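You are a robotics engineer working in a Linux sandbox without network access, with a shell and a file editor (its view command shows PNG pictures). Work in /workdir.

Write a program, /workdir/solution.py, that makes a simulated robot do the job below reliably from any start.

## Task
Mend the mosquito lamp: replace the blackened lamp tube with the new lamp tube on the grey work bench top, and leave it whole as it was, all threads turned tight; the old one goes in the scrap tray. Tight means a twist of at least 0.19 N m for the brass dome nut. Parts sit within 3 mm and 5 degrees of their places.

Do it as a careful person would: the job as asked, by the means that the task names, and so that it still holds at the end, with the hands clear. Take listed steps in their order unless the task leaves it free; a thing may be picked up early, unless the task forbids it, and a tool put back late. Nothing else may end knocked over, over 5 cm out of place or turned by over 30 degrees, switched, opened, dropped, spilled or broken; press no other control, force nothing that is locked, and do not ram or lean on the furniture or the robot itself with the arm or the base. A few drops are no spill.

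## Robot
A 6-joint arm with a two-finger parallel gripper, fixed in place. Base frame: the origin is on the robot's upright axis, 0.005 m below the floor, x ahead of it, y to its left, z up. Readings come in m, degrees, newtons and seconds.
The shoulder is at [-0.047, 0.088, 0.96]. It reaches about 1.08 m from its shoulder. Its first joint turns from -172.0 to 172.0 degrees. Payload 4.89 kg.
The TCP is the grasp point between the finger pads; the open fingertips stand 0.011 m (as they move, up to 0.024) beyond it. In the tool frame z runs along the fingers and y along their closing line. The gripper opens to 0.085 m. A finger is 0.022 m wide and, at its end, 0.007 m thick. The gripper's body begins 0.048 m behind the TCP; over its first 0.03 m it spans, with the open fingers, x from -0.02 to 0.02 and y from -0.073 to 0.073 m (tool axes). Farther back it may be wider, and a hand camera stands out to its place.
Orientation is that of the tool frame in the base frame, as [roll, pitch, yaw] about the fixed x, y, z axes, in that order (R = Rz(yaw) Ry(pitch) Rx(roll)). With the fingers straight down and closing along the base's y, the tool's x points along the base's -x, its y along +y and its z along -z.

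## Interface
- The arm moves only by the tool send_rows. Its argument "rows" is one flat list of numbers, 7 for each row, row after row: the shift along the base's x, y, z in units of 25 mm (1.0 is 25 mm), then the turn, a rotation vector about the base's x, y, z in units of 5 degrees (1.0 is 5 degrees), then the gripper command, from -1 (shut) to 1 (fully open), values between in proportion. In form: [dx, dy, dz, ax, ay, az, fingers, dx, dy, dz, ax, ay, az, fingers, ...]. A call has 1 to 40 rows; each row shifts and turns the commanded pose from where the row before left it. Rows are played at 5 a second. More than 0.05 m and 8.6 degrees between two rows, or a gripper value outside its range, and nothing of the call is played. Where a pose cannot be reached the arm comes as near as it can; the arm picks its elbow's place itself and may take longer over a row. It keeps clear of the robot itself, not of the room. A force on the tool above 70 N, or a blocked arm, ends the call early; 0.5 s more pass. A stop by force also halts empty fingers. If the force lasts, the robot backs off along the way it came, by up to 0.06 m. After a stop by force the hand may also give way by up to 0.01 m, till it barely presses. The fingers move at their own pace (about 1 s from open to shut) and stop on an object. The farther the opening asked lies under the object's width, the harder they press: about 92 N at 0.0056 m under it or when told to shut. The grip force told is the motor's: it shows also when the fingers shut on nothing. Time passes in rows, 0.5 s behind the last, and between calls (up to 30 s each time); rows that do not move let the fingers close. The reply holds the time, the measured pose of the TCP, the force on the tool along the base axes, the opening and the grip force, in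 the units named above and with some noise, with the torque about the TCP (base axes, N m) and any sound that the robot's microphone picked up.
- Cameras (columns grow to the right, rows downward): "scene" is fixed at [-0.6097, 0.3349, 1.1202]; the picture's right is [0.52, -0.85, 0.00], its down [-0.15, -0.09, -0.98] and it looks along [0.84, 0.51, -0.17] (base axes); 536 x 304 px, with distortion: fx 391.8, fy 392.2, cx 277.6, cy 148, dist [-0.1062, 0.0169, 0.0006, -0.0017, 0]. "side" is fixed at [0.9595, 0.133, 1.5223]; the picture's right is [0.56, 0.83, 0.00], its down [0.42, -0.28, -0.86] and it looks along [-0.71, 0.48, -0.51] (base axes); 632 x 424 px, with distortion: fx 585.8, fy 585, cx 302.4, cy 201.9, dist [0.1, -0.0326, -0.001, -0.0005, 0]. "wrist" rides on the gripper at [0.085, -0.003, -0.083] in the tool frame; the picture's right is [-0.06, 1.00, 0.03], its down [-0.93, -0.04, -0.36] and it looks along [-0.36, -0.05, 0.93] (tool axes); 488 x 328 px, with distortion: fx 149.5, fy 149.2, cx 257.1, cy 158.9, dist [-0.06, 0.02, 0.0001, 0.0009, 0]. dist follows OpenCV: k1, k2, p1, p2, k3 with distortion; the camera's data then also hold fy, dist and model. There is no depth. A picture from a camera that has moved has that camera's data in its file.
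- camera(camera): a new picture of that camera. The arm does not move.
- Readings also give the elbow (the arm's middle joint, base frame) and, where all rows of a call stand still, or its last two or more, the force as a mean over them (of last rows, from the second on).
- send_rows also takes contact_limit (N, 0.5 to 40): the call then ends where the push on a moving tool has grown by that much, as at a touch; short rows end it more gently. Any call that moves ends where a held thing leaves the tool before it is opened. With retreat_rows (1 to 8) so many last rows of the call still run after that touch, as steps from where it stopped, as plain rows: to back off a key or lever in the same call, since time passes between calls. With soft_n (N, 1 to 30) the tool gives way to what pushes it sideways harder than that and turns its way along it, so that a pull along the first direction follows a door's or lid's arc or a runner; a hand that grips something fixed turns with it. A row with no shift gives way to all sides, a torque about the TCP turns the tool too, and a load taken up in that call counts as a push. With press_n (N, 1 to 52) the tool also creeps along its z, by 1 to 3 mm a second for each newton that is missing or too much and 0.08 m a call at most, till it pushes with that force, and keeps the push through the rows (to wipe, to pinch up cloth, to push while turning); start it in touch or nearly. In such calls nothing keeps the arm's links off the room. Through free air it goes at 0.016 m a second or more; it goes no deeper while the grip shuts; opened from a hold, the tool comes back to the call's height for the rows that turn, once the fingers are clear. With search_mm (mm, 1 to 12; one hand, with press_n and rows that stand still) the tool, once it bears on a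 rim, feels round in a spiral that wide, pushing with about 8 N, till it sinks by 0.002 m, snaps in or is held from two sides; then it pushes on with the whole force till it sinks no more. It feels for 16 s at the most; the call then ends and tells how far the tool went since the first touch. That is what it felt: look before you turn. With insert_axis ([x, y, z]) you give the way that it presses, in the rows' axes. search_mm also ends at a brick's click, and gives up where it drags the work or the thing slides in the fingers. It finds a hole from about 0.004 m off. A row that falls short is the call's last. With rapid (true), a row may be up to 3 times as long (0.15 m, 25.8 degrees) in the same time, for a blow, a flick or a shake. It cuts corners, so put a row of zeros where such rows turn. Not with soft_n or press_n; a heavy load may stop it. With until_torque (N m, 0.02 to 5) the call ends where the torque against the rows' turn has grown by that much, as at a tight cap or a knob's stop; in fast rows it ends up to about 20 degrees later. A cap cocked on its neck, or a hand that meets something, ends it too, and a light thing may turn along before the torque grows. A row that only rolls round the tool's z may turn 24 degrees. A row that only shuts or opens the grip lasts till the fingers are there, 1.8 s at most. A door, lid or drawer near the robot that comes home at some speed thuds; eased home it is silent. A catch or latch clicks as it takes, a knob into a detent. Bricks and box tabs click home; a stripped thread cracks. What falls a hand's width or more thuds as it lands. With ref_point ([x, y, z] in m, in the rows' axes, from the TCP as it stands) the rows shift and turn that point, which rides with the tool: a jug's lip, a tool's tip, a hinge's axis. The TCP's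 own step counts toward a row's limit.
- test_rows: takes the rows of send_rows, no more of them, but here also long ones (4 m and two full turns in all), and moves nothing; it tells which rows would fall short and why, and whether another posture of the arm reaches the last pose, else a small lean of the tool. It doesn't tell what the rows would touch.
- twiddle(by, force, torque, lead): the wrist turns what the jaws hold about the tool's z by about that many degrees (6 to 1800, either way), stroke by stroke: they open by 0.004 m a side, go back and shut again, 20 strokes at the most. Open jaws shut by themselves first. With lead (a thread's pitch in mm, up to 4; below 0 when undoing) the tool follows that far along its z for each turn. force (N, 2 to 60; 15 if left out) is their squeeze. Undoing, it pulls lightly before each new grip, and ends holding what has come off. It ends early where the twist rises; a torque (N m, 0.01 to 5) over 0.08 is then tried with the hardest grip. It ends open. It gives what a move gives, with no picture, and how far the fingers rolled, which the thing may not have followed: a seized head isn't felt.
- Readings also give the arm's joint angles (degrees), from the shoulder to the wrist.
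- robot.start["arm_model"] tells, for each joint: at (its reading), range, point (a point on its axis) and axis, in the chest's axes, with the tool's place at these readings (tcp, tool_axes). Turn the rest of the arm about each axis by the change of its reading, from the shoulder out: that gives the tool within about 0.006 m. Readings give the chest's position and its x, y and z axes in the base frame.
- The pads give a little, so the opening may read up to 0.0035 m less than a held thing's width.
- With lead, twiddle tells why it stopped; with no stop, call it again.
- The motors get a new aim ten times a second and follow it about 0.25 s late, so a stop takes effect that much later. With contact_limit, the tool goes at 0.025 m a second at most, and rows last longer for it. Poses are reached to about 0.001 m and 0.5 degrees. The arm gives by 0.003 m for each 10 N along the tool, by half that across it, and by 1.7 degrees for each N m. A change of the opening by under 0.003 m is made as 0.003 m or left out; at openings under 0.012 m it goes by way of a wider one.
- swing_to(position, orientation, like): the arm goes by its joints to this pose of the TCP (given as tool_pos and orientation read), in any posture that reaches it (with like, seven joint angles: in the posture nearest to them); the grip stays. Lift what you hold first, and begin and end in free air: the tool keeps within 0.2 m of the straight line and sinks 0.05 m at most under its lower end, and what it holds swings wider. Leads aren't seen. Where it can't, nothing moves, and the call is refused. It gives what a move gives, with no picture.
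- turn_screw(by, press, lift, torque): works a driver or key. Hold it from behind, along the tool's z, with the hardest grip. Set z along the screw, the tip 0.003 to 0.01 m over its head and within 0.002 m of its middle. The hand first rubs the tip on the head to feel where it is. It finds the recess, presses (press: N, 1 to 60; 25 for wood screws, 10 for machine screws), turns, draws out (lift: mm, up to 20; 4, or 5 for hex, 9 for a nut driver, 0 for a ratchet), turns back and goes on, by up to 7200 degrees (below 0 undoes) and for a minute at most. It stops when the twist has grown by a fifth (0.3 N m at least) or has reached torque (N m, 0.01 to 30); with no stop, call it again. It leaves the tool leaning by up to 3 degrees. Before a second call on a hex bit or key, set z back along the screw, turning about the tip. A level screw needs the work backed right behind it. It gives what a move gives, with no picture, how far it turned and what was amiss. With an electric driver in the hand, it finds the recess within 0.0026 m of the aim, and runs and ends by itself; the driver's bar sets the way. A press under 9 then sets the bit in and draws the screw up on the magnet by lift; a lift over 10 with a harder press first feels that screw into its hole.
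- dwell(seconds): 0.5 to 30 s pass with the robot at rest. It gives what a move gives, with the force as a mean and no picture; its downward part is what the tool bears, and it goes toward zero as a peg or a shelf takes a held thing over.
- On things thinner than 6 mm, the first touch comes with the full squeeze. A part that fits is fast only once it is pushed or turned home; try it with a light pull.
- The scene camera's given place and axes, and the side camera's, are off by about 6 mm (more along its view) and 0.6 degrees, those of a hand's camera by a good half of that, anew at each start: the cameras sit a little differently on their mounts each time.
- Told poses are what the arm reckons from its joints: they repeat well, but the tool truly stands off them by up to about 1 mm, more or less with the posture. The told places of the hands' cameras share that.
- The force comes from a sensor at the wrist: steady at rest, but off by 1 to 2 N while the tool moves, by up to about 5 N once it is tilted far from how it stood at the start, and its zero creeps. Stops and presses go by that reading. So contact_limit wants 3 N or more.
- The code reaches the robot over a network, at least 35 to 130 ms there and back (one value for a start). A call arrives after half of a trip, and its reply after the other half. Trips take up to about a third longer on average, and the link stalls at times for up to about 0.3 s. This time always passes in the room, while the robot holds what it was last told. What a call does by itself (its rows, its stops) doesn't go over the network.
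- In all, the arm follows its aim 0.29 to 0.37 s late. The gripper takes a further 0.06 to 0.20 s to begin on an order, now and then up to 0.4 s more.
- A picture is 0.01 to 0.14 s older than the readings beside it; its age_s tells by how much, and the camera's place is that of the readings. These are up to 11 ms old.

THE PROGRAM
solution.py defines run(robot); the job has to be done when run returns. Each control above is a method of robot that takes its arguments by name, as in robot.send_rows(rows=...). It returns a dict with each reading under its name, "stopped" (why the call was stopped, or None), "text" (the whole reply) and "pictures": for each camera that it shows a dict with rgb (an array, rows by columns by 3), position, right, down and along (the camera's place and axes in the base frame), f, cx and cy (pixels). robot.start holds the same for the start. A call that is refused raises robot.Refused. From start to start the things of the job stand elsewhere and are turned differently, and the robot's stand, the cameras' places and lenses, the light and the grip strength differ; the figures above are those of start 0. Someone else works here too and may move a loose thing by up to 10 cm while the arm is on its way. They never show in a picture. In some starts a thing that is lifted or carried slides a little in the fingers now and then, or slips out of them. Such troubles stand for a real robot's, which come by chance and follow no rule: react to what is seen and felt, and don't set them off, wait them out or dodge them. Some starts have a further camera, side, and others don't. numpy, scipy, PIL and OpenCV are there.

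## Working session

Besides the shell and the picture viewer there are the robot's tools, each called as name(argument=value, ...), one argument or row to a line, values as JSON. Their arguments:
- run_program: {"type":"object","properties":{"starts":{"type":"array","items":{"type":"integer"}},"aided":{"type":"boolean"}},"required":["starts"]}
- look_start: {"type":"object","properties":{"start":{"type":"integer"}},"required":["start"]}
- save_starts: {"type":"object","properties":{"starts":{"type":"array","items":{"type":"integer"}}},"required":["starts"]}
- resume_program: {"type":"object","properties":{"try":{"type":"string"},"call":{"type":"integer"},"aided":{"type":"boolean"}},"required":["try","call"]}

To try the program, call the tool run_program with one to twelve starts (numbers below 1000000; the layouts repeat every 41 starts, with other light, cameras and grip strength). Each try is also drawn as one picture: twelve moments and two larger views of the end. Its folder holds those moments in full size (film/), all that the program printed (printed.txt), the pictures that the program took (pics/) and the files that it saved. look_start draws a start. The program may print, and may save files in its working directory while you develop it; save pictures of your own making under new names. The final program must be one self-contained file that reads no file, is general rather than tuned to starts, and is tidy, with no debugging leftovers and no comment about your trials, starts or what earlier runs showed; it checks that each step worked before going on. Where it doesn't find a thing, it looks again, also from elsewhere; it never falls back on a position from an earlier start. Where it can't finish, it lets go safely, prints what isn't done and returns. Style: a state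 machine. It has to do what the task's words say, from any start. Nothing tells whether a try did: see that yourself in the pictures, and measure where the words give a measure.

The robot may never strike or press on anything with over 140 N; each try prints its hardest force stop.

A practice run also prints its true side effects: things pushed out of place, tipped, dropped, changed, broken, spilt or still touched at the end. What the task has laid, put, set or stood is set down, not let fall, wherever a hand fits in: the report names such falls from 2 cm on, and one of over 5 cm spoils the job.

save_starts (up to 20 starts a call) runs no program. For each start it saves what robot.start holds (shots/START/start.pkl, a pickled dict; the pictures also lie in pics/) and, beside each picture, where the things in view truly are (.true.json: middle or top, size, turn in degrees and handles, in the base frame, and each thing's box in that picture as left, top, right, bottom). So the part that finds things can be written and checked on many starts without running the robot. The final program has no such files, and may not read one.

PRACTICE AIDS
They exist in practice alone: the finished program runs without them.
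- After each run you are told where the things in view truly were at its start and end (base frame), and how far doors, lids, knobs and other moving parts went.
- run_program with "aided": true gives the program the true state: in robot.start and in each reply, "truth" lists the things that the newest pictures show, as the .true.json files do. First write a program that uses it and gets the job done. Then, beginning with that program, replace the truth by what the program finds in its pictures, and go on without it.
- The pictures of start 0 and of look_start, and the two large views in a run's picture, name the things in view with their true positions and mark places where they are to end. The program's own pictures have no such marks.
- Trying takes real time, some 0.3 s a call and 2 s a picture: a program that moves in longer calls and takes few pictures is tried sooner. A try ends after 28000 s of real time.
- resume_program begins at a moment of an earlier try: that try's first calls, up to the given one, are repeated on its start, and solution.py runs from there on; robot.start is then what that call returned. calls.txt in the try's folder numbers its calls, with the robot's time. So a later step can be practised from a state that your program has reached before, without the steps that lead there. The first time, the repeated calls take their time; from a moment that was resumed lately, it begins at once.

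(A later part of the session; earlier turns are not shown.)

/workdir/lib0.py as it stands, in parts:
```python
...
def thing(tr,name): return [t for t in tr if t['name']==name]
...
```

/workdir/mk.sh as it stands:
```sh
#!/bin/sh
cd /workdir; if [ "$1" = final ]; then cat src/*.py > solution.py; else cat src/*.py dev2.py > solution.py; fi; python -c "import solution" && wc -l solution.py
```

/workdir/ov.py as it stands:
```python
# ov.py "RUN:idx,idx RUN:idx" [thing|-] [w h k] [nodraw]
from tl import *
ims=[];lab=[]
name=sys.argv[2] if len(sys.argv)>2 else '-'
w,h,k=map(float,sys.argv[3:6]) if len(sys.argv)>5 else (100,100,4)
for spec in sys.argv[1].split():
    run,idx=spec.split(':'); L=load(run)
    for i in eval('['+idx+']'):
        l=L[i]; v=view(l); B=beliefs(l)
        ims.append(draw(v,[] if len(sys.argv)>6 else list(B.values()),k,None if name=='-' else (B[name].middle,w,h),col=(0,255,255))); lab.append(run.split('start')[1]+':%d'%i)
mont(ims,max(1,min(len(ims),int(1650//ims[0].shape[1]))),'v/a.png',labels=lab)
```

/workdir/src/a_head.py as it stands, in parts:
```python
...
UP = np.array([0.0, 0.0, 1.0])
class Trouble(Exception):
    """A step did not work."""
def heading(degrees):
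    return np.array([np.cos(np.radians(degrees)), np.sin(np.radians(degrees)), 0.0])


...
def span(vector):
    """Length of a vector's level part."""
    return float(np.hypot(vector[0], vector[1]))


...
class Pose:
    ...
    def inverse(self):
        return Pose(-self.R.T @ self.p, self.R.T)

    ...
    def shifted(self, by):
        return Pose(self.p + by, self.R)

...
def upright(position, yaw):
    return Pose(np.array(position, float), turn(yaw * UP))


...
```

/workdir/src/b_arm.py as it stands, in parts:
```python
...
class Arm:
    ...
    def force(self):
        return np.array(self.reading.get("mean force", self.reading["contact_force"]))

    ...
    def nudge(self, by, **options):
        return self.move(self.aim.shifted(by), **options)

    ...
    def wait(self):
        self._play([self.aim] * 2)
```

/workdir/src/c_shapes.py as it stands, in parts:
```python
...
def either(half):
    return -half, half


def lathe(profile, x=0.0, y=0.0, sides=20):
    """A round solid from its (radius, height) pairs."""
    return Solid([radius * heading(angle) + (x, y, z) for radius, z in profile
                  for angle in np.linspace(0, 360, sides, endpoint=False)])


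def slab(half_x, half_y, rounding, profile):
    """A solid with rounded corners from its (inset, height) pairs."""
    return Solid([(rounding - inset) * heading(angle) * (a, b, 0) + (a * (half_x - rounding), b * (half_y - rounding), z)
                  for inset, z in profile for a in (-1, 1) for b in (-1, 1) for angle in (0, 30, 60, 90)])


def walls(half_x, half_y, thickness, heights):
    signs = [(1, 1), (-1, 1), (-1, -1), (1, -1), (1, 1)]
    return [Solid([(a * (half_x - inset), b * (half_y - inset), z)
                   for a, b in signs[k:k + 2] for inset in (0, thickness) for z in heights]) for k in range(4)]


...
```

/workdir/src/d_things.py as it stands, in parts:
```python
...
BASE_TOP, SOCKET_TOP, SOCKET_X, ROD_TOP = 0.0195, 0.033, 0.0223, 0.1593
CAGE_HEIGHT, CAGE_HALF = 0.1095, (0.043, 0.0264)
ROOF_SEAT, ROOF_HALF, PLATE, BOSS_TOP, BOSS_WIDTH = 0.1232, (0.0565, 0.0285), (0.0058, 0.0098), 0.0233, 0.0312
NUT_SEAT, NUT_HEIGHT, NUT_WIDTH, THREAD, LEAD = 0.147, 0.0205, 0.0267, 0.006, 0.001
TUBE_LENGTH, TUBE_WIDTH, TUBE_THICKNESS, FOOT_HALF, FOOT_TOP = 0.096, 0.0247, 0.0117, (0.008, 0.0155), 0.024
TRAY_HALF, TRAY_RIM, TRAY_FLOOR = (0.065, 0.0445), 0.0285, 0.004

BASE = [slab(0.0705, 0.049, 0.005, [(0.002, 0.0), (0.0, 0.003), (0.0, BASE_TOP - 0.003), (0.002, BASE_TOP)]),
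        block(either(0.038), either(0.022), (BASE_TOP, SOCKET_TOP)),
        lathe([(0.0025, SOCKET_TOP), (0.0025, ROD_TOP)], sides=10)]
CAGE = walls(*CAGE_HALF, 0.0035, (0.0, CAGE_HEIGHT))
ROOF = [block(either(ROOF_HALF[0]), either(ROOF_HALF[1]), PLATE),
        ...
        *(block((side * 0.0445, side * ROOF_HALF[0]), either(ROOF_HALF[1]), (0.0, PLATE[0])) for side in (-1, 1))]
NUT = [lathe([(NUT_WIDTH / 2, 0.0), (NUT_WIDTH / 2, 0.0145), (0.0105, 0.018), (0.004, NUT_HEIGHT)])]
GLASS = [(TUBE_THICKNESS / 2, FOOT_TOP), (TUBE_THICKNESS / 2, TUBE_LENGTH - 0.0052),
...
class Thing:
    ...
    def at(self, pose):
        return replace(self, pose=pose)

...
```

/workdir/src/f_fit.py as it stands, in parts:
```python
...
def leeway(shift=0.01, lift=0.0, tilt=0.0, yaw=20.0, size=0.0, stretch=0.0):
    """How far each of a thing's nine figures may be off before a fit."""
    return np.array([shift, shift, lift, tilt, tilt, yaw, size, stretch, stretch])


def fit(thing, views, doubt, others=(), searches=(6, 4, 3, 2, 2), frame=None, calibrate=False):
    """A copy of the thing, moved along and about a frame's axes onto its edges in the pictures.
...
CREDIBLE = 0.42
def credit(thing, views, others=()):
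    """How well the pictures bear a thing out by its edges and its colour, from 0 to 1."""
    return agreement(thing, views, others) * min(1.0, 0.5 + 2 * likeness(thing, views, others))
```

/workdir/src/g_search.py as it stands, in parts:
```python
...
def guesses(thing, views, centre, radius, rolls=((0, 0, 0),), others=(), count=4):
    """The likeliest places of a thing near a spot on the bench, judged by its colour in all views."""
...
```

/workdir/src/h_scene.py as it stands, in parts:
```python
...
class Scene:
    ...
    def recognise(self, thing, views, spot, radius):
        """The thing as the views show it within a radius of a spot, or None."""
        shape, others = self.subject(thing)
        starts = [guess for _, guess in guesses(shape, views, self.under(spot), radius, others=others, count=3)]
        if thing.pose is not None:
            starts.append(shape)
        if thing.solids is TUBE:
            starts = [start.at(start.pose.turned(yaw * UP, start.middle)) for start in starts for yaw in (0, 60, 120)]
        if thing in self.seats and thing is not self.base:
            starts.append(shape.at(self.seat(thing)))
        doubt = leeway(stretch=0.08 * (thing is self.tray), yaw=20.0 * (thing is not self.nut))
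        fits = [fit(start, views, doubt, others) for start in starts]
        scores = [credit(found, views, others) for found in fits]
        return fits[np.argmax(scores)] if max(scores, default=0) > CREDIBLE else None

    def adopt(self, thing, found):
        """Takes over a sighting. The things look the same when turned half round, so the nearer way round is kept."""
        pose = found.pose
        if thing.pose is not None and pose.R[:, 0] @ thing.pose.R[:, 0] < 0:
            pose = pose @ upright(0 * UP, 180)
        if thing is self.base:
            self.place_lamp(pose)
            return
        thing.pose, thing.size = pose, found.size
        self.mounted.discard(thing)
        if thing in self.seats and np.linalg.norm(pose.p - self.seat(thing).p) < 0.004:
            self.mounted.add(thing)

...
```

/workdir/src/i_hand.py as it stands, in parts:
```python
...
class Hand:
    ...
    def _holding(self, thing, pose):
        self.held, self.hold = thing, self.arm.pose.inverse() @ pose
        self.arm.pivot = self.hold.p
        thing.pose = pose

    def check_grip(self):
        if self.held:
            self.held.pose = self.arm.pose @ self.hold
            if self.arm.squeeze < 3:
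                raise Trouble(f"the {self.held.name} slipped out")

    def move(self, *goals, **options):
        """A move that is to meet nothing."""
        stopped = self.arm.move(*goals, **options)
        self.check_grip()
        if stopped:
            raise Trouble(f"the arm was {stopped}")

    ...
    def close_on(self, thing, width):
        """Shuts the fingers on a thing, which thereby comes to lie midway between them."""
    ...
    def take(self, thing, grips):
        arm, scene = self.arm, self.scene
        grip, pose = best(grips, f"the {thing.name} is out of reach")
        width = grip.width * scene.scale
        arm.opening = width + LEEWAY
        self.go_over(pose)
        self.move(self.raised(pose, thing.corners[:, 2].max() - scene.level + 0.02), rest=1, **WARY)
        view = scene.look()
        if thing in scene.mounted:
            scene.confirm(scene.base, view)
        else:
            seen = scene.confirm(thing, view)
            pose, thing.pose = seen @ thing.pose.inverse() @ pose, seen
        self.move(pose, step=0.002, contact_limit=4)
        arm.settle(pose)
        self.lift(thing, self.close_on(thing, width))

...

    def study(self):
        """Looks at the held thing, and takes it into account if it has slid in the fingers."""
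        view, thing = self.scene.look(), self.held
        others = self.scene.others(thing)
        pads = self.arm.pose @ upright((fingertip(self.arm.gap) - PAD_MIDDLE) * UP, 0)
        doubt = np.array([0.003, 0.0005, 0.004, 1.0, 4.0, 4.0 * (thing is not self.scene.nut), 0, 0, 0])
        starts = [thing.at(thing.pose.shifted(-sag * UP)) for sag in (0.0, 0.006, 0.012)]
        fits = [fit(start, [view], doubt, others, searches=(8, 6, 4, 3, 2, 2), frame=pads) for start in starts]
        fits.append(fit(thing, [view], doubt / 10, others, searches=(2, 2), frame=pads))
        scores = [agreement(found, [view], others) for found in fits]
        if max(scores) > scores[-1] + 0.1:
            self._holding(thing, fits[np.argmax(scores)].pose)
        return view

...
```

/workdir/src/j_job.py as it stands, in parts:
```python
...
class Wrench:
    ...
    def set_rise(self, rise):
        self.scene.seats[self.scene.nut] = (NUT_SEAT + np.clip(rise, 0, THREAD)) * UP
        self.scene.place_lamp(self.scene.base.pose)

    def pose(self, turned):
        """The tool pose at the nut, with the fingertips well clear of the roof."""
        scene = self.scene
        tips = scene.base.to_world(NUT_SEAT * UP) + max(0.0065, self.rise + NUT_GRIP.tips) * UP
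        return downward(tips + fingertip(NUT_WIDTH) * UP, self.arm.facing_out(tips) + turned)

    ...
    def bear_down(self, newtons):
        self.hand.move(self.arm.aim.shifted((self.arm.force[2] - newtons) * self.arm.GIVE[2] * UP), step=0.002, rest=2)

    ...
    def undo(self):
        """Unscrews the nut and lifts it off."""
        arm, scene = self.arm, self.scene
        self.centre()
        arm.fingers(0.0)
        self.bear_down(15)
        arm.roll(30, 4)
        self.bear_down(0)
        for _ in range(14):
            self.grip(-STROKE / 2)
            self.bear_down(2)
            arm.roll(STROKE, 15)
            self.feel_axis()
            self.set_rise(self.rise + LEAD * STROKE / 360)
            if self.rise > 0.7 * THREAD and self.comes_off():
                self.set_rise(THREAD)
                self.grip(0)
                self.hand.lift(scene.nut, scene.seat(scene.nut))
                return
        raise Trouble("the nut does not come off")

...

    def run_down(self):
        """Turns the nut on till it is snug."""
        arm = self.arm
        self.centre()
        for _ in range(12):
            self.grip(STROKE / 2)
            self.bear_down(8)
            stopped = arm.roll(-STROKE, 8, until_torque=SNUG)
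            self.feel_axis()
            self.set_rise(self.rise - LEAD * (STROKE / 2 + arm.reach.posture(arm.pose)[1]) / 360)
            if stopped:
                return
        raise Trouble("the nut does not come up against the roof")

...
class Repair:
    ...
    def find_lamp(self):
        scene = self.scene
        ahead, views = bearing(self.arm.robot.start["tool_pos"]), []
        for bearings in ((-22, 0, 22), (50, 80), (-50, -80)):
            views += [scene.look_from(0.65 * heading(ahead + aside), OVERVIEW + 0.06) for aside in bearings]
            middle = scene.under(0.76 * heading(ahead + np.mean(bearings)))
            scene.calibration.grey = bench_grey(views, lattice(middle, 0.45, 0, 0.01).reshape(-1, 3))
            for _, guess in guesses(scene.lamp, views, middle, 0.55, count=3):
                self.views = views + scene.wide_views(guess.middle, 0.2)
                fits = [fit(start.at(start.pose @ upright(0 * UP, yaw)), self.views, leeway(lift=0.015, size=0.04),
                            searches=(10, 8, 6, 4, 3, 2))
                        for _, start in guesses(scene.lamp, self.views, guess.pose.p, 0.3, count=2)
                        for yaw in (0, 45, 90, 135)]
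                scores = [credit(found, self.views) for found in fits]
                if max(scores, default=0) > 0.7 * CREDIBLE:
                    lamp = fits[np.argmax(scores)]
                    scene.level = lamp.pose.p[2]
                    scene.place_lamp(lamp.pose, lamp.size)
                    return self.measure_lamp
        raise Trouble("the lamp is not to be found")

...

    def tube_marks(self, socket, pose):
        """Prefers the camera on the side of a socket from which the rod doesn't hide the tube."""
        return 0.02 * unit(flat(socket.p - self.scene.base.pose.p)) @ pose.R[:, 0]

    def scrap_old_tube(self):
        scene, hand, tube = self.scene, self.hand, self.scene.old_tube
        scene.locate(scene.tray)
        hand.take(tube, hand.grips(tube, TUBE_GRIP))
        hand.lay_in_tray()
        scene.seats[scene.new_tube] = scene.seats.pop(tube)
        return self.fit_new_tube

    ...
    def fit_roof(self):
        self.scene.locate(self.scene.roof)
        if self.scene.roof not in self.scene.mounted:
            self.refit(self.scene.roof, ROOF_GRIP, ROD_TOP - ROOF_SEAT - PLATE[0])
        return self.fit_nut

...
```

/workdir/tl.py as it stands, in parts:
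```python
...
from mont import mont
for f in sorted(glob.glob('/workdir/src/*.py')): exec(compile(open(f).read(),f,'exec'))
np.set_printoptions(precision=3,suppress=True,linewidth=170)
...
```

View /workdir/v/a.png

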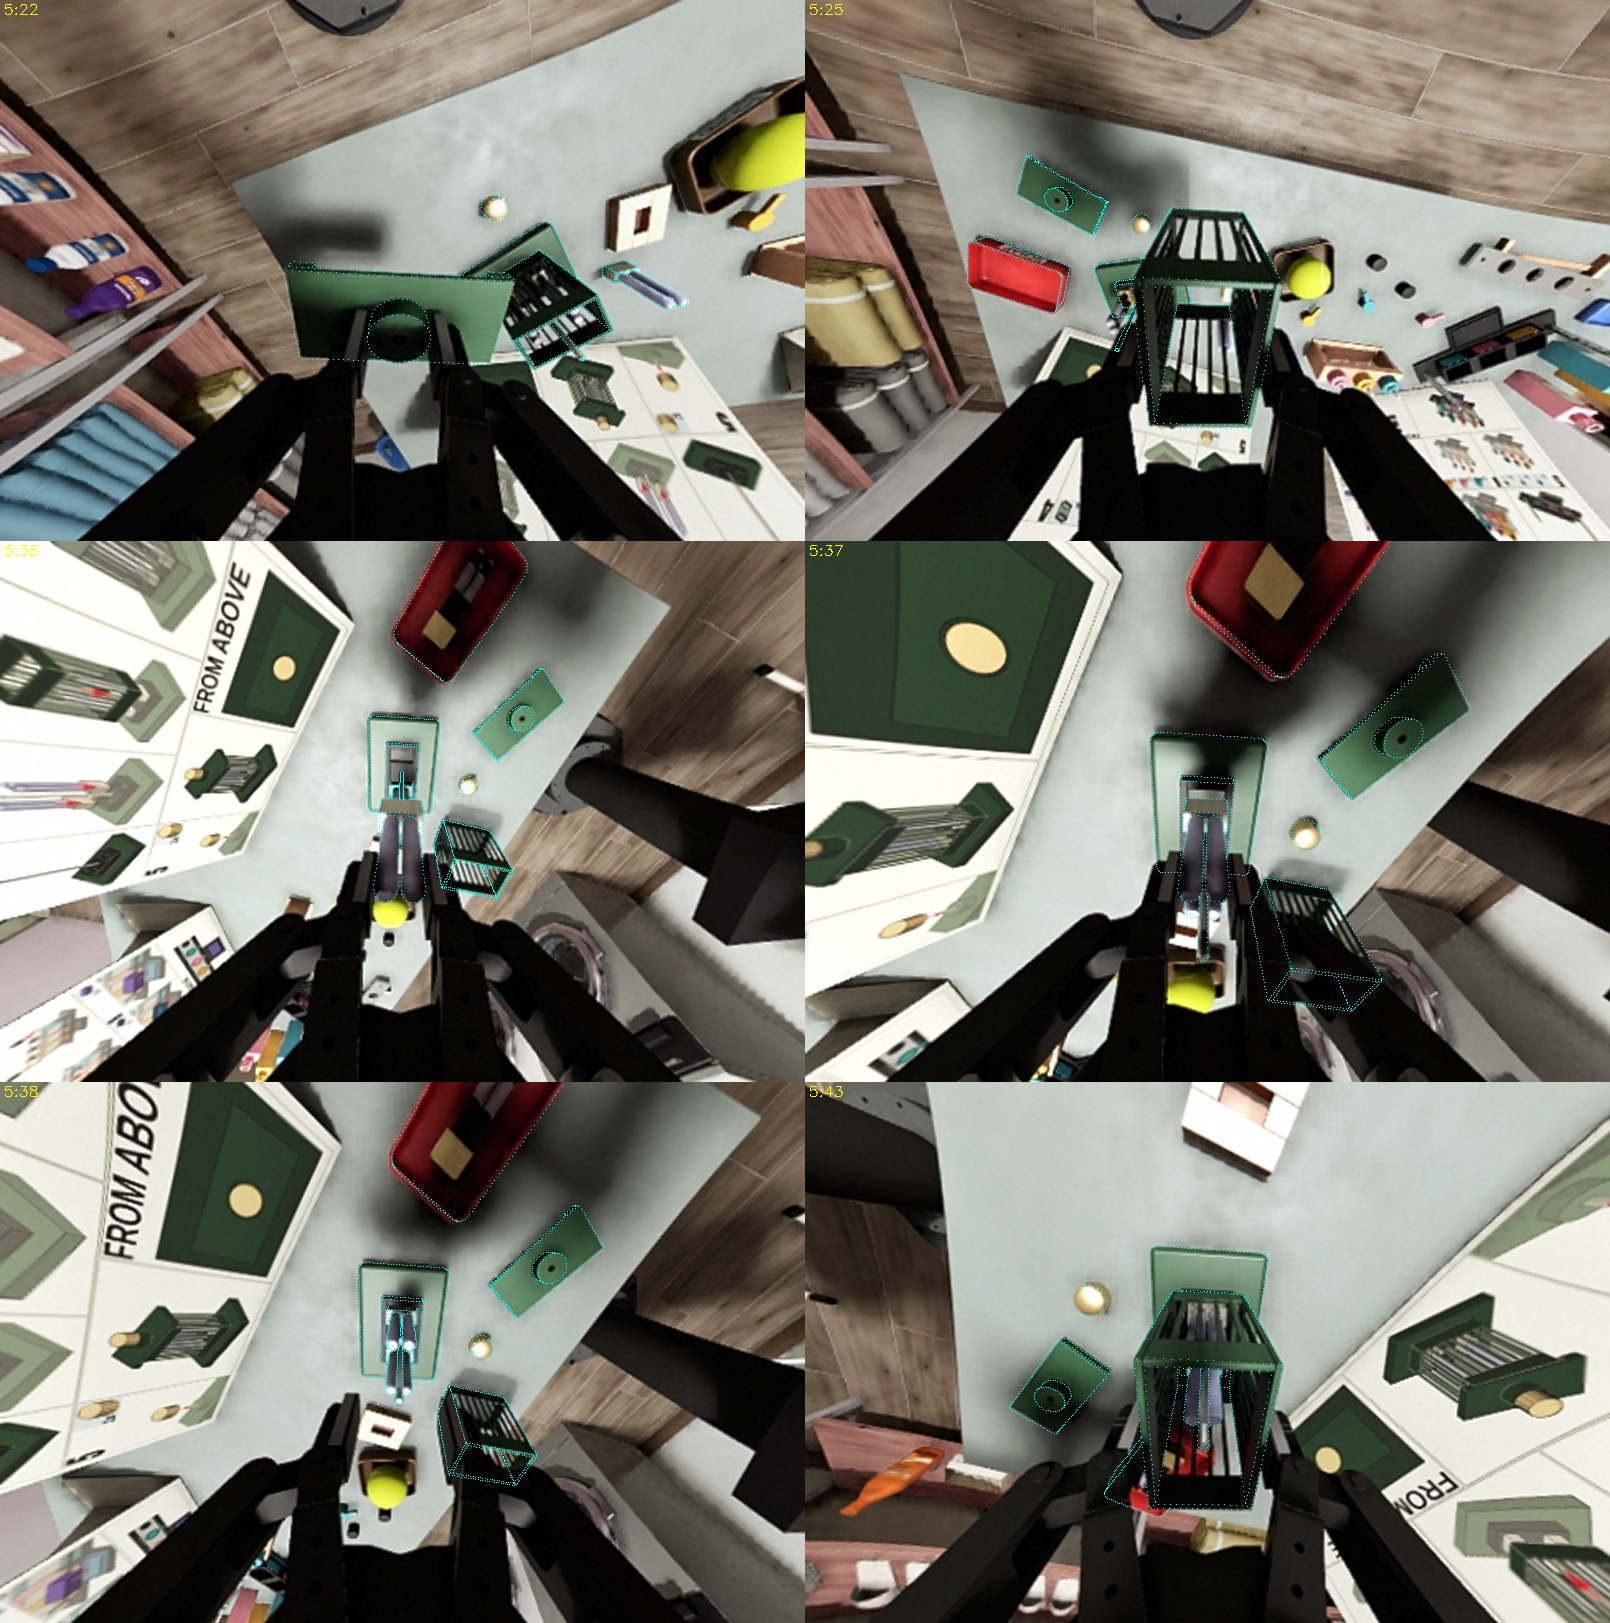

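```bash
cd /workdir && python ov.py "012_start5:22,23,47,49,43,37 012_start10:47,49,41" roof 150 90 3.6 no
```

```text
(no output)
```

View /workdir/v/a.png

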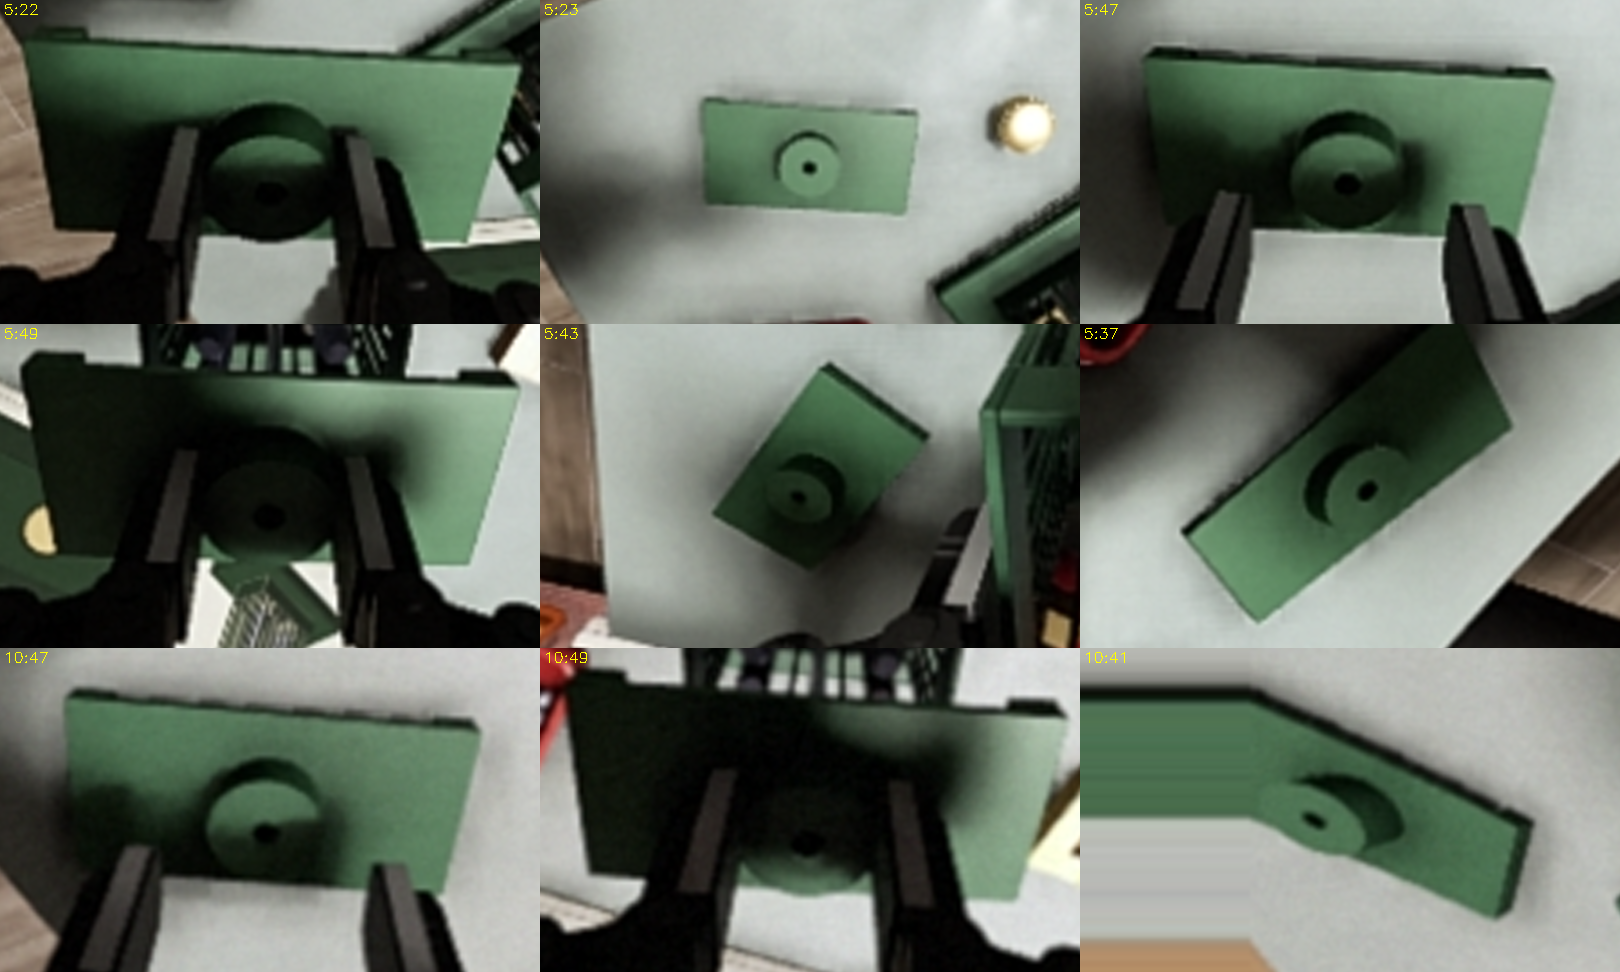

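```bash
cd /workdir && cat > ed.py <<'EOF'
def sub(f,a,b,n=1):
    p='/workdir/'+f if f.endswith('dev2.py') else '/workdir/src/'+f+'.py'; s=open(p).read()
    assert s.count(a)>=1 and (n==0 or s.count(a)==n),(f,a[:60],s.count(a))
    open(p,'w').write(s.replace(a,b))
def cut(f,a,b,new):
    p='/workdir/'+f if f.endswith('dev2.py') else '/workdir/src/'+f+'.py'; s=open(p).read()
    i=s.index(a); j=s.index(b,i+1) if b else len(s)
    open(p,'w').write(s[:i]+new+s[j:])
EOF
python - <<'EOF'
from ed import *
sub('d_things','0.1232, (0.0565, 0.0285), (0.0058, 0.0098), 0.0233, 0.0312','0.1235, (0.0565, 0.028), (0.008, 0.0095), 0.0235, 0.0312')
sub('d_things','NUT = [lathe([(NUT_WIDTH / 2, 0.0), (NUT_WIDTH / 2, 0.0145), (0.0105, 0.018), (0.004, NUT_HEIGHT)])]','NUT = [lathe([(0.0138, 0.0), (0.0138, 0.017), (0.0097, 0.0188), (0.004, NUT_HEIGHT)])]')
sub('d_things','0.147, 0.0205, 0.0267','0.147, 0.0202, 0.0267')
sub('d_things','walls(*CAGE_HALF, 0.0035','walls(*CAGE_HALF, 0.0026')
sub('d_things','0.1095, (0.043','0.1093, (0.043')
sub('d_things','slab(0.0705, 0.049','slab(0.0701, 0.0488')
sub('d_things','either(0.038), either(0.022)','either(0.0386), either(0.0228)')
sub('d_things','0.096, 0.0247, 0.0117, (0.008, 0.0155), 0.024','0.0965, 0.025, 0.0117, (0.0078, 0.0157), 0.0245')
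sub('j_job','ROD_TOP - ROOF_SEAT - PLATE[0]','ROD_TOP - BASE_TOP - CAGE_HEIGHT')
cut('j_job','            if self.rise > 0.7 * THREAD','    def run_down','''            if self.rise > 0.75 * THREAD and self.comes_off():
                return
        raise Trouble("the nut does not come off")

    def comes_off(self):
        self.arm.wait()
        self.bear_down(0)
        if not self.hand.lift(self.scene.nut, self.scene.nut.pose, pull=4):
            return False
        self.set_rise(THREAD)
        return True

''')
cut('i_hand','        self.lift(thing, self.close_on(thing, width))','    def study','''        if not self.lift(thing, self.close_on(thing, width), pull=8):
            raise Trouble(f"the {thing.name} does not come free")

    def lift(self, thing, pose, pull):
        """Lifts the gripped thing unless that takes more than a given pull. Returns whether it came free."""
        arm, start = self.arm, self.arm.aim
        hold = arm.pose.inverse() @ pose
        if (arm.nudge(0.008 * UP, step=0.001, contact_limit=pull) or arm.force[2] < -pull
                or arm.nudge(0.027 * UP, step=0.003, contact_limit=pull)):
            arm.move(start, step=0.002)
            return False
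        self.scene.mounted.discard(thing)
        self._holding(thing, arm.pose @ hold)
        self.check_grip()
        return True

''')
sub('i_hand','scores[-1] + 0.1:','scores[-1] + 0.15:')
open('src/f_fit.py','a').write('''

def best_fit(starts, views, doubt, others=(), searches=(6, 4, 3, 2, 2)):
    """The most credible fit from several starts and from places beside it, with its credit."""
    score, found = 0.0, None
    for _ in range(4):
        fits = [fit(start, views, doubt, others, searches) for start in starts]
        scores = [credit(fitted, views, others) for fitted in fits]
        if max(scores, default=0) < score + 0.01:
            break
        score, found = max(scores), fits[np.argmax(scores)]
        hop = 0.2 * span(np.ptp(found.corners, axis=0)) / np.sqrt(2)
        starts = [found.at(found.pose.shifted(hop * heading(found.pose.yaw + angle))) for angle in (0, 90, 180, 270)]
    return score, found
''')
cut('h_scene','        fits = [fit(start, views, doubt, others) for start in starts]','    def adopt','''        score, found = best_fit(starts, views, doubt, others)
        return found if score > CREDIBLE else None

''')
cut('j_job','                fits = [fit(start.at(','                    scene.level = lamp','''                starts = [start.at(start.pose @ upright(0 * UP, yaw)) for yaw in (0, 45, 90, 135)
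                          for _, start in guesses(scene.lamp, self.views, guess.pose.p, 0.3, count=2)]
                score, lamp = best_fit(starts, self.views, leeway(lift=0.015, size=0.04), searches=(10, 8, 6, 4, 3, 2))
                if score > 0.7 * CREDIBLE:
''')
cut('j_job','    def tube_marks','    def scrap_old','')
EOF
./mk.sh
```

```text
1560 solution.py
```

run_program(
  starts=[0,2,6,7,8,9,11,12,13,18],
  aided=true,
)

```text
start 0: the program ran to its end; ended at 1201 s after 619 calls; force stops 0; side effects: none; picture: runs/013_start0/film.png
truly, at the start (base frame, m): mosquito lamp base middle [0.078, 0.703, 0.825], turned -35.0 degrees; lamp tube middle [-0.016, 0.925, 0.793], turned 175.0 degrees; lamp tube middle [0.059, 0.716, 0.812], turned -35.0 degrees; lamp cage middle [0.078, 0.703, 0.819], turned -35.0 degrees; lamp roof middle [0.078, 0.703, 0.88], turned -35.0 degrees; brass dome nut middle [0.078, 0.703, 0.903], turned 88.0 degrees; blackened lamp tube middle [0.096, 0.69, 0.812], turned -35.0 degrees; scrap tray top [0.222, 0.839, 0.749], turned 0.0 degrees
truly, at the end (base frame, m): mosquito lamp base middle [0.078, 0.703, 0.825], turned -44.0 degrees; lamp tube middle [0.095, 0.688, 0.812], turned 136.0 degrees; lamp tube middle [0.062, 0.719, 0.812], turned -44.0 degrees; lamp cage middle [0.078, 0.703, 0.819], turned -43.0 degrees; lamp roof middle [0.078, 0.703, 0.88], turned -43.0 degrees; brass dome nut middle [0.078, 0.703, 0.902], turned 67.0 degrees; blackened lamp tube middle [0.228, 0.837, 0.756], turned 0.0 degrees; scrap tray top [0.222, 0.839, 0.749], turned 0.0 degrees; scrap tray middle [0.222, 0.839, 0.758], turned 0.0 degrees; tennis ball middle [-0.208, 0.721, 0.782], turned -59.0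 degrees; brown lost property dish middle [-0.208, 0.721, 0.758], turned -59.0 degrees; lamp leaflet middle [0.054, 1.12, 0.872], turned -3.0 degrees
fit_new_tube: the new tube did not go into its seat
fit_nut: the dome nut is not where it was

start 2: the program ran to its end; ended at 1534 s after 785 calls; force stops 0; side effects: none; picture: runs/013_start2/film.png
truly, at the start (base frame, m): mosquito lamp base middle [0.129, 0.628, 0.819], turned -8.0 degrees; lamp tube middle [0.188, 0.722, 0.788], turned -169.0 degrees; lamp tube middle [0.107, 0.631, 0.807], turned -8.0 degrees; lamp cage middle [0.129, 0.628, 0.814], turned -8.0 degrees; lamp roof middle [0.129, 0.628, 0.874], turned -8.0 degrees; brass dome nut middle [0.129, 0.628, 0.896], turned -8.0 degrees; blackened lamp tube middle [0.151, 0.625, 0.807], turned -8.0 degrees; scrap tray top [0.28, 0.775, 0.744], turned -21.0 degrees; tennis ball middle [-0.218, 0.695, 0.777], turned -60.0 degrees; brown lost property dish middle [-0.218, 0.695, 0.753], turned -60.0 degrees
truly, at the end (base frame, m): mosquito lamp base middle [0.129, 0.628, 0.819], turned -8.0 degrees; lamp tube middle [0.151, 0.625, 0.807], turned -8.0 degrees; lamp tube middle [0.107, 0.631, 0.807], turned -8.0 degrees; lamp cage middle [0.128, 0.628, 0.814], turned -8.0 degrees; lamp roof middle [0.129, 0.629, 0.874], turned -8.0 degrees; brass dome nut middle [0.129, 0.628, 0.896], turned 5.0 degrees; blackened lamp tube middle [0.286, 0.771, 0.751], turned 159.0 degrees; scrap tray top [0.275, 0.777, 0.744], turned -21.0 degrees; scrap tray middle [0.275, 0.777, 0.753], turned -21.0 degrees; tennis ball middle [-0.218, 0.695, 0.777], turned -60.0 degrees; brown lost property dish middle [-0.218, 0.695, 0.753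], turned -60.0 degrees; lamp leaflet middle [0.057, 1.031, 0.878], turned -15.0 degrees
fit_new_tube: the new tube did not go into its seat
fit_new_tube: the new tube did not go into its seat
fit_cage: the cage did not go into its seat

start 6: the program ran to its end; ended at 979 s after 464 calls; force stops 0; side effects: none; picture: runs/013_start6/film.png
truly, at the start (base frame, m): mosquito lamp base middle [0.315, 0.668, 0.824], turned -28.0 degrees; lamp tube middle [0.195, 0.904, 0.792], turned -124.0 degrees; lamp tube middle [0.295, 0.678, 0.811], turned -28.0 degrees; lamp cage middle [0.315, 0.668, 0.818], turned -28.0 degrees; lamp roof middle [0.315, 0.668, 0.879], turned -28.0 degrees; brass dome nut middle [0.315, 0.668, 0.903], turned -50.0 degrees; blackened lamp tube middle [0.335, 0.657, 0.811], turned -28.0 degrees; scrap tray top [0.352, 0.842, 0.748], turned -10.0 degrees
truly, at the end (base frame, m): mosquito lamp base middle [0.314, 0.668, 0.824], turned -40.0 degrees; lamp tube middle [0.331, 0.653, 0.811], turned -40.0 degrees; lamp tube middle [0.297, 0.682, 0.811], turned -40.0 degrees; lamp cage middle [0.314, 0.667, 0.818], turned -40.0 degrees; lamp roof middle [0.315, 0.668, 0.879], turned -40.0 degrees; brass dome nut middle [0.314, 0.668, 0.901], turned -11.0 degrees; blackened lamp tube middle [0.347, 0.841, 0.755], turned 170.0 degrees; scrap tray top [0.352, 0.842, 0.748], turned -10.0 degrees; scrap tray middle [0.352, 0.842, 0.758], turned -10.0 degrees; lamp leaflet middle [0.213, 1.091, 0.871], turned -9.0 degrees

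start 7: the program ran to its end; ended at 949 s after 421 calls; force stops 0; side effects: none; picture: runs/013_start7/film.png
truly, at the start (base frame, m): mosquito lamp base middle [0.205, 0.613, 0.826], turned 12.0 degrees; lamp tube middle [0.058, 0.835, 0.794], turned -34.0 degrees; lamp tube middle [0.183, 0.608, 0.814], turned 12.0 degrees; lamp cage middle [0.205, 0.613, 0.821], turned 12.0 degrees; lamp roof middle [0.205, 0.613, 0.882], turned 12.0 degrees; brass dome nut middle [0.205, 0.613, 0.904], turned 148.0 degrees; blackened lamp tube middle [0.227, 0.617, 0.814], turned 12.0 degrees; scrap tray top [0.257, 0.788, 0.75], turned 139.0 degrees; tennis ball middle [-0.08, 0.705, 0.783], turned -7.0 degrees; brown lost property dish middle [-0.08, 0.705, 0.758], turned -7.0 degrees; thumb nut middle [-0.276, 0.697, 0.757], turned -20.0 degrees; pink pump middle [-0.164, 0.9, 0.81], turned -8.0 degrees; teal pump head middle [-0.262, 0.786, 0.757], turned -27.0 degrees; thumb nut middle [-0.324, 0.726, 0.757], turned 16.0 degrees; yellow pump middle [-0.218, 0.908, 0.81], turned -8.0 degrees; yellow pump head middle [-0.206, 0.835, 0.757], turned 44.0 degrees
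truly, at the end (base frame, m): mosquito lamp base middle [0.205, 0.614, 0.826], turned 11.0 degrees; lamp tube middle [0.227, 0.618, 0.814], turned 10.0 degrees; lamp tube middle [0.183, 0.61, 0.814], turned 11.0 degrees; lamp cage middle [0.205, 0.614, 0.821], turned 11.0 degrees; lamp roof middle [0.206, 0.614, 0.882], turned 10.0 degrees; brass dome nut middle [0.205, 0.614, 0.904], turned -41.0 degrees; blackened lamp tube middle [0.253, 0.793, 0.758], turned -41.0 degrees; scrap tray top [0.257, 0.788, 0.75], turned 139.0 degrees; scrap tray middle [0.257, 0.788, 0.761], turned 139.0 degrees; tennis ball middle [-0.08, 0.705, 0.783], turned -7.0 degrees; brown lost property dish middle [-0.08, 0.705, 0.758], turned -7.0 degrees
fit_nut: the dome nut is not where it was

start 8: the program ran to its end; ended at 798 s after 365 calls; force stops 0; side effects: none; picture: runs/013_start8/film.png
truly, at the start (base frame, m): mosquito lamp base middle [0.368, 0.547, 0.816], turned -74.0 degrees; lamp tube middle [0.265, 0.691, 0.784], turned -174.0 degrees; lamp tube middle [0.362, 0.569, 0.803], turned -74.0 degrees; lamp cage middle [0.368, 0.547, 0.81], turned -74.0 degrees; lamp roof middle [0.368, 0.547, 0.871], turned -74.0 degrees; brass dome nut middle [0.368, 0.547, 0.893], turned -74.0 degrees; blackened lamp tube middle [0.374, 0.526, 0.803], turned -74.0 degrees; scrap tray top [0.485, 0.436, 0.74], turned -113.0 degrees; tennis ball middle [0.192, 0.639, 0.773], turned -62.0 degrees; scrap tray middle [0.485, 0.436, 0.75], turned -113.0 degrees; brown lost property dish middle [0.192, 0.639, 0.748], turned -62.0 degrees
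truly, at the end (base frame, m): mosquito lamp base middle [0.368, 0.547, 0.816], turned -74.0 degrees; lamp tube middle [0.374, 0.526, 0.803], turned -74.0 degrees; lamp tube middle [0.362, 0.569, 0.803], turned -74.0 degrees; lamp cage middle [0.368, 0.547, 0.81], turned -74.0 degrees; lamp roof middle [0.368, 0.547, 0.871], turned -74.0 degrees; brass dome nut middle [0.368, 0.547, 0.893], turned -137.0 degrees; blackened lamp tube middle [0.487, 0.44, 0.747], turned 67.0 degrees; scrap tray top [0.485, 0.436, 0.74], turned -113.0 degrees; scrap tray middle [0.485, 0.436, 0.75], turned -113.0 degrees; tennis ball middle [0.192, 0.639, 0.773], turned -62.0 degrees; lamp leaflet middle [0.553, 0.725, 0.862], turned -26.0 degrees; brown lost property dish middle [0.192, 0.639, 0.748], turned -62.0 degrees; yellow pump head middle [0.189, 0.795, 0.747], turned -18.0 degrees; pink pump middle [0.234, 0.885, 0.797], turned -40.0 degrees; yellow pump middle [0.194, 0.919, 0.797], turned -40.0 degrees; thumb nut middle [0.035, 0.768, 0.746], turned -40.0 degrees

start 9: the program ran to its end; ended at 875 s after 408 calls; force stops 0; side effects: mz cage on the floor; picture: runs/013_start9/film.png
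truly, at the start (base frame, m): mosquito lamp base middle [0.107, 0.641, 0.813], turned -16.0 degrees; lamp tube middle [-0.061, 0.845, 0.783], turned -162.0 degrees; lamp tube middle [0.087, 0.647, 0.802], turned -16.0 degrees; lamp cage middle [0.107, 0.641, 0.808], turned -16.0 degrees; lamp roof middle [0.107, 0.641, 0.866], turned -16.0 degrees; brass dome nut middle [0.107, 0.641, 0.887], turned -16.0 degrees; blackened lamp tube middle [0.128, 0.635, 0.802], turned -16.0 degrees; scrap tray top [0.103, 0.775, 0.741], turned -9.0 degrees
truly, at the end (base frame, m): mosquito lamp base middle [0.107, 0.641, 0.813], turned -16.0 degrees; lamp tube middle [0.128, 0.635, 0.802], turned -17.0 degrees; lamp tube middle [0.087, 0.647, 0.802], turned -16.0 degrees; lamp cage middle [0.631, 0.377, 0.022], turned -89.0 degrees; lamp roof middle [0.284, 0.721, 0.748], turned -30.0 degrees; brass dome nut middle [-0.013, 0.577, 0.747], turned -170.0 degrees; blackened lamp tube middle [0.109, 0.772, 0.747], turned 171.0 degrees; scrap tray top [0.1, 0.776, 0.741], turned -9.0 degrees
fit_cage: the cage slipped out
fit_cage: the cage is not to be found
fit_cage: the cage is not to be found
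fit_cage: the cage is not to be found
fit_cage: the cage is not to be found
fit_cage: the cage is not to be found
Not done: blackened tube in the scrap tray; new tube fitted; lamp built up and nut tight

start 11: the program ran to its end; ended at 800 s after 380 calls; force stops 0; side effects: none; picture: runs/013_start11/film.png
truly, at the start (base frame, m): mosquito lamp base middle [0.507, 0.658, 0.818], turned -45.0 degrees; lamp tube middle [0.552, 0.532, 0.786], turned 33.0 degrees; lamp tube middle [0.491, 0.674, 0.806], turned -45.0 degrees; lamp cage middle [0.507, 0.658, 0.813], turned -45.0 degrees; lamp roof middle [0.507, 0.658, 0.874], turned -45.0 degrees; brass dome nut middle [0.507, 0.658, 0.896], turned -45.0 degrees; blackened lamp tube middle [0.523, 0.641, 0.806], turned -45.0 degrees; scrap tray top [0.677, 0.543, 0.741], turned -42.0 degrees
truly, at the end (base frame, m): mosquito lamp base middle [0.507, 0.658, 0.818], turned -45.0 degrees; lamp tube middle [0.524, 0.642, 0.806], turned 134.0 degrees; lamp tube middle [0.492, 0.674, 0.806], turned -45.0 degrees; lamp cage middle [0.508, 0.657, 0.813], turned -45.0 degrees; lamp roof middle [0.507, 0.658, 0.874], turned -46.0 degrees; brass dome nut middle [0.507, 0.658, 0.896], turned -143.0 degrees; blackened lamp tube middle [0.673, 0.545, 0.749], turned -41.0 degrees; scrap tray top [0.677, 0.543, 0.741], turned -42.0 degrees; lamp leaflet middle [0.671, 0.826, 0.864], turned -26.0 degrees; scrap tray middle [0.677, 0.543, 0.751], turned -42.0 degrees; tennis ball middle [0.251, 0.707, 0.774], turned -72.0 degrees; brown lost property dish middle [0.251, 0.707, 0.75], turned -72.0 degrees; pink pump middle [0.284, 0.959, 0.8], turned -40.0 degrees; yellow pump head middle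 [0.202, 0.865, 0.749], turned -57.0 degrees; thumb nut middle [0.143, 0.783, 0.749], turned -62.0 degrees; yellow pump middle [0.242, 0.993, 0.8], turned -40.0 degrees
fit_nut: the dome nut is not where it was

start 12: the program ran to its end; ended at 967 s after 449 calls; force stops 0; side effects: none; picture: runs/013_start12/film.png
truly, at the start (base frame, m): mosquito lamp base middle [0.28, 0.606, 0.819], turned -11.0 degrees; lamp tube middle [0.15, 0.606, 0.788], turned -39.0 degrees; lamp tube middle [0.259, 0.61, 0.807], turned -11.0 degrees; lamp cage middle [0.28, 0.606, 0.814], turned -11.0 degrees; lamp roof middle [0.28, 0.606, 0.873], turned -11.0 degrees; brass dome nut middle [0.28, 0.606, 0.896], turned -30.0 degrees; blackened lamp tube middle [0.302, 0.602, 0.807], turned -11.0 degrees; scrap tray top [0.346, 0.763, 0.745], turned 5.0 degrees
truly, at the end (base frame, m): mosquito lamp base middle [0.28, 0.606, 0.819], turned -11.0 degrees; lamp tube middle [0.302, 0.601, 0.807], turned -11.0 degrees; lamp tube middle [0.258, 0.61, 0.807], turned -11.0 degrees; lamp cage middle [0.025, 0.638, 0.795], turned 90.0 degrees; lamp roof middle [0.12, 0.709, 0.752], turned -30.0 degrees; brass dome nut middle [0.216, 0.75, 0.751], turned 100.0 degrees; blackened lamp tube middle [0.342, 0.761, 0.752], turned -175.0 degrees; scrap tray top [0.356, 0.763, 0.745], turned 5.0 degrees; scrap tray middle [0.356, 0.763, 0.754], turned 5.0 degrees
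fit_new_tube: the new tube did not go into its seat
fit_new_tube: the lamp is not where it was
fit_new_tube: the lamp is not where it was
fit_new_tube: the lamp is not where it was
fit_new_tube: the lamp is not where it was
fit_new_tube: the lamp is not where it was
Not done: blackened tube in the scrap tray; new tube fitted; lamp built up and nut tight

start 13: the program ran to its end; ended at 806 s after 352 calls; force stops 0; side effects: mz tube a broken; picture: runs/013_start13/film.png
truly, at the start (base frame, m): mosquito lamp base middle [0.45, 0.499, 0.814], turned -50.0 degrees; lamp tube middle [0.333, 0.607, 0.781], turned -35.0 degrees; lamp tube middle [0.436, 0.516, 0.801], turned -50.0 degrees; lamp cage middle [0.45, 0.499, 0.808], turned -50.0 degrees; lamp roof middle [0.45, 0.499, 0.87], turned -50.0 degrees; brass dome nut middle [0.45, 0.499, 0.892], turned -50.0 degrees; blackened lamp tube middle [0.465, 0.481, 0.801], turned -50.0 degrees; scrap tray top [0.453, 0.687, 0.736], turned 122.0 degrees
truly, at the end (base frame, m): mosquito lamp base middle [0.45, 0.499, 0.814], turned -50.0 degrees; lamp tube middle [6.211, 14.173, -59.984], turned -71.0 degrees; lamp tube middle [0.436, 0.516, 0.801], turned -50.0 degrees; lamp cage middle [0.235, 0.619, 0.788], turned -120.0 degrees; lamp roof middle [0.641, 0.666, 0.744], turned -60.0 degrees; brass dome nut middle [0.571, 0.572, 0.743], turned 117.0 degrees; blackened lamp tube middle [0.448, 0.691, 0.744], turned -58.0 degrees; scrap tray top [0.453, 0.687, 0.736], turned 122.0 degrees; scrap tray middle [0.453, 0.687, 0.747], turned 122.0 degrees
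fit_new_tube: the lamp is not where it was
fit_new_tube: the lamp is not where it was
fit_new_tube: the lamp is not where it was
fit_new_tube: the lamp is not where it was
fit_new_tube: the lamp is not where it was
fit_new_tube: the lamp is not where it was
Not done: blackened tube in the scrap tray; new tube fitted; lamp built up and nut tight

start 18: the program ran to its end; ended at 911 s after 404 calls; force stops 0; side effects: none; picture: runs/013_start18/film.png
truly, at the start (base frame, m): mosquito lamp base middle [0.249, 0.644, 0.819], turned -18.0 degrees; lamp tube middle [0.407, 0.663, 0.788], turned -108.0 degrees; lamp tube middle [0.228, 0.65, 0.807], turned -18.0 degrees; lamp cage middle [0.249, 0.644, 0.813], turned -18.0 degrees; lamp roof middle [0.249, 0.644, 0.872], turned -18.0 degrees; brass dome nut middle [0.249, 0.644, 0.893], turned -18.0 degrees; blackened lamp tube middle [0.269, 0.637, 0.807], turned -18.0 degrees; scrap tray top [0.455, 0.792, 0.745], turned -10.0 degrees
truly, at the end (base frame, m): mosquito lamp base middle [0.249, 0.644, 0.819], turned -18.0 degrees; lamp tube middle [0.269, 0.637, 0.807], turned -19.0 degrees; lamp tube middle [0.228, 0.65, 0.807], turned -18.0 degrees; lamp cage middle [0.249, 0.644, 0.813], turned -18.0 degrees; lamp roof middle [0.248, 0.644, 0.872], turned -18.0 degrees; brass dome nut middle [0.249, 0.644, 0.893], turned -91.0 degrees; blackened lamp tube middle [0.45, 0.791, 0.752], turned 171.0 degrees; scrap tray top [0.463, 0.79, 0.745], turned -10.0 degrees; scrap tray middle [0.463, 0.79, 0.755], turned -10.0 degrees; tennis ball middle [-0.071, 0.742, 0.778], turned -62.0 degrees; lamp leaflet middle [0.245, 1.008, 0.875], turned -5.0 degrees; brown lost property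 dish middle [-0.071, 0.742, 0.754], turned -62.0 degrees
fit_new_tube: the lamp is not where it was
```

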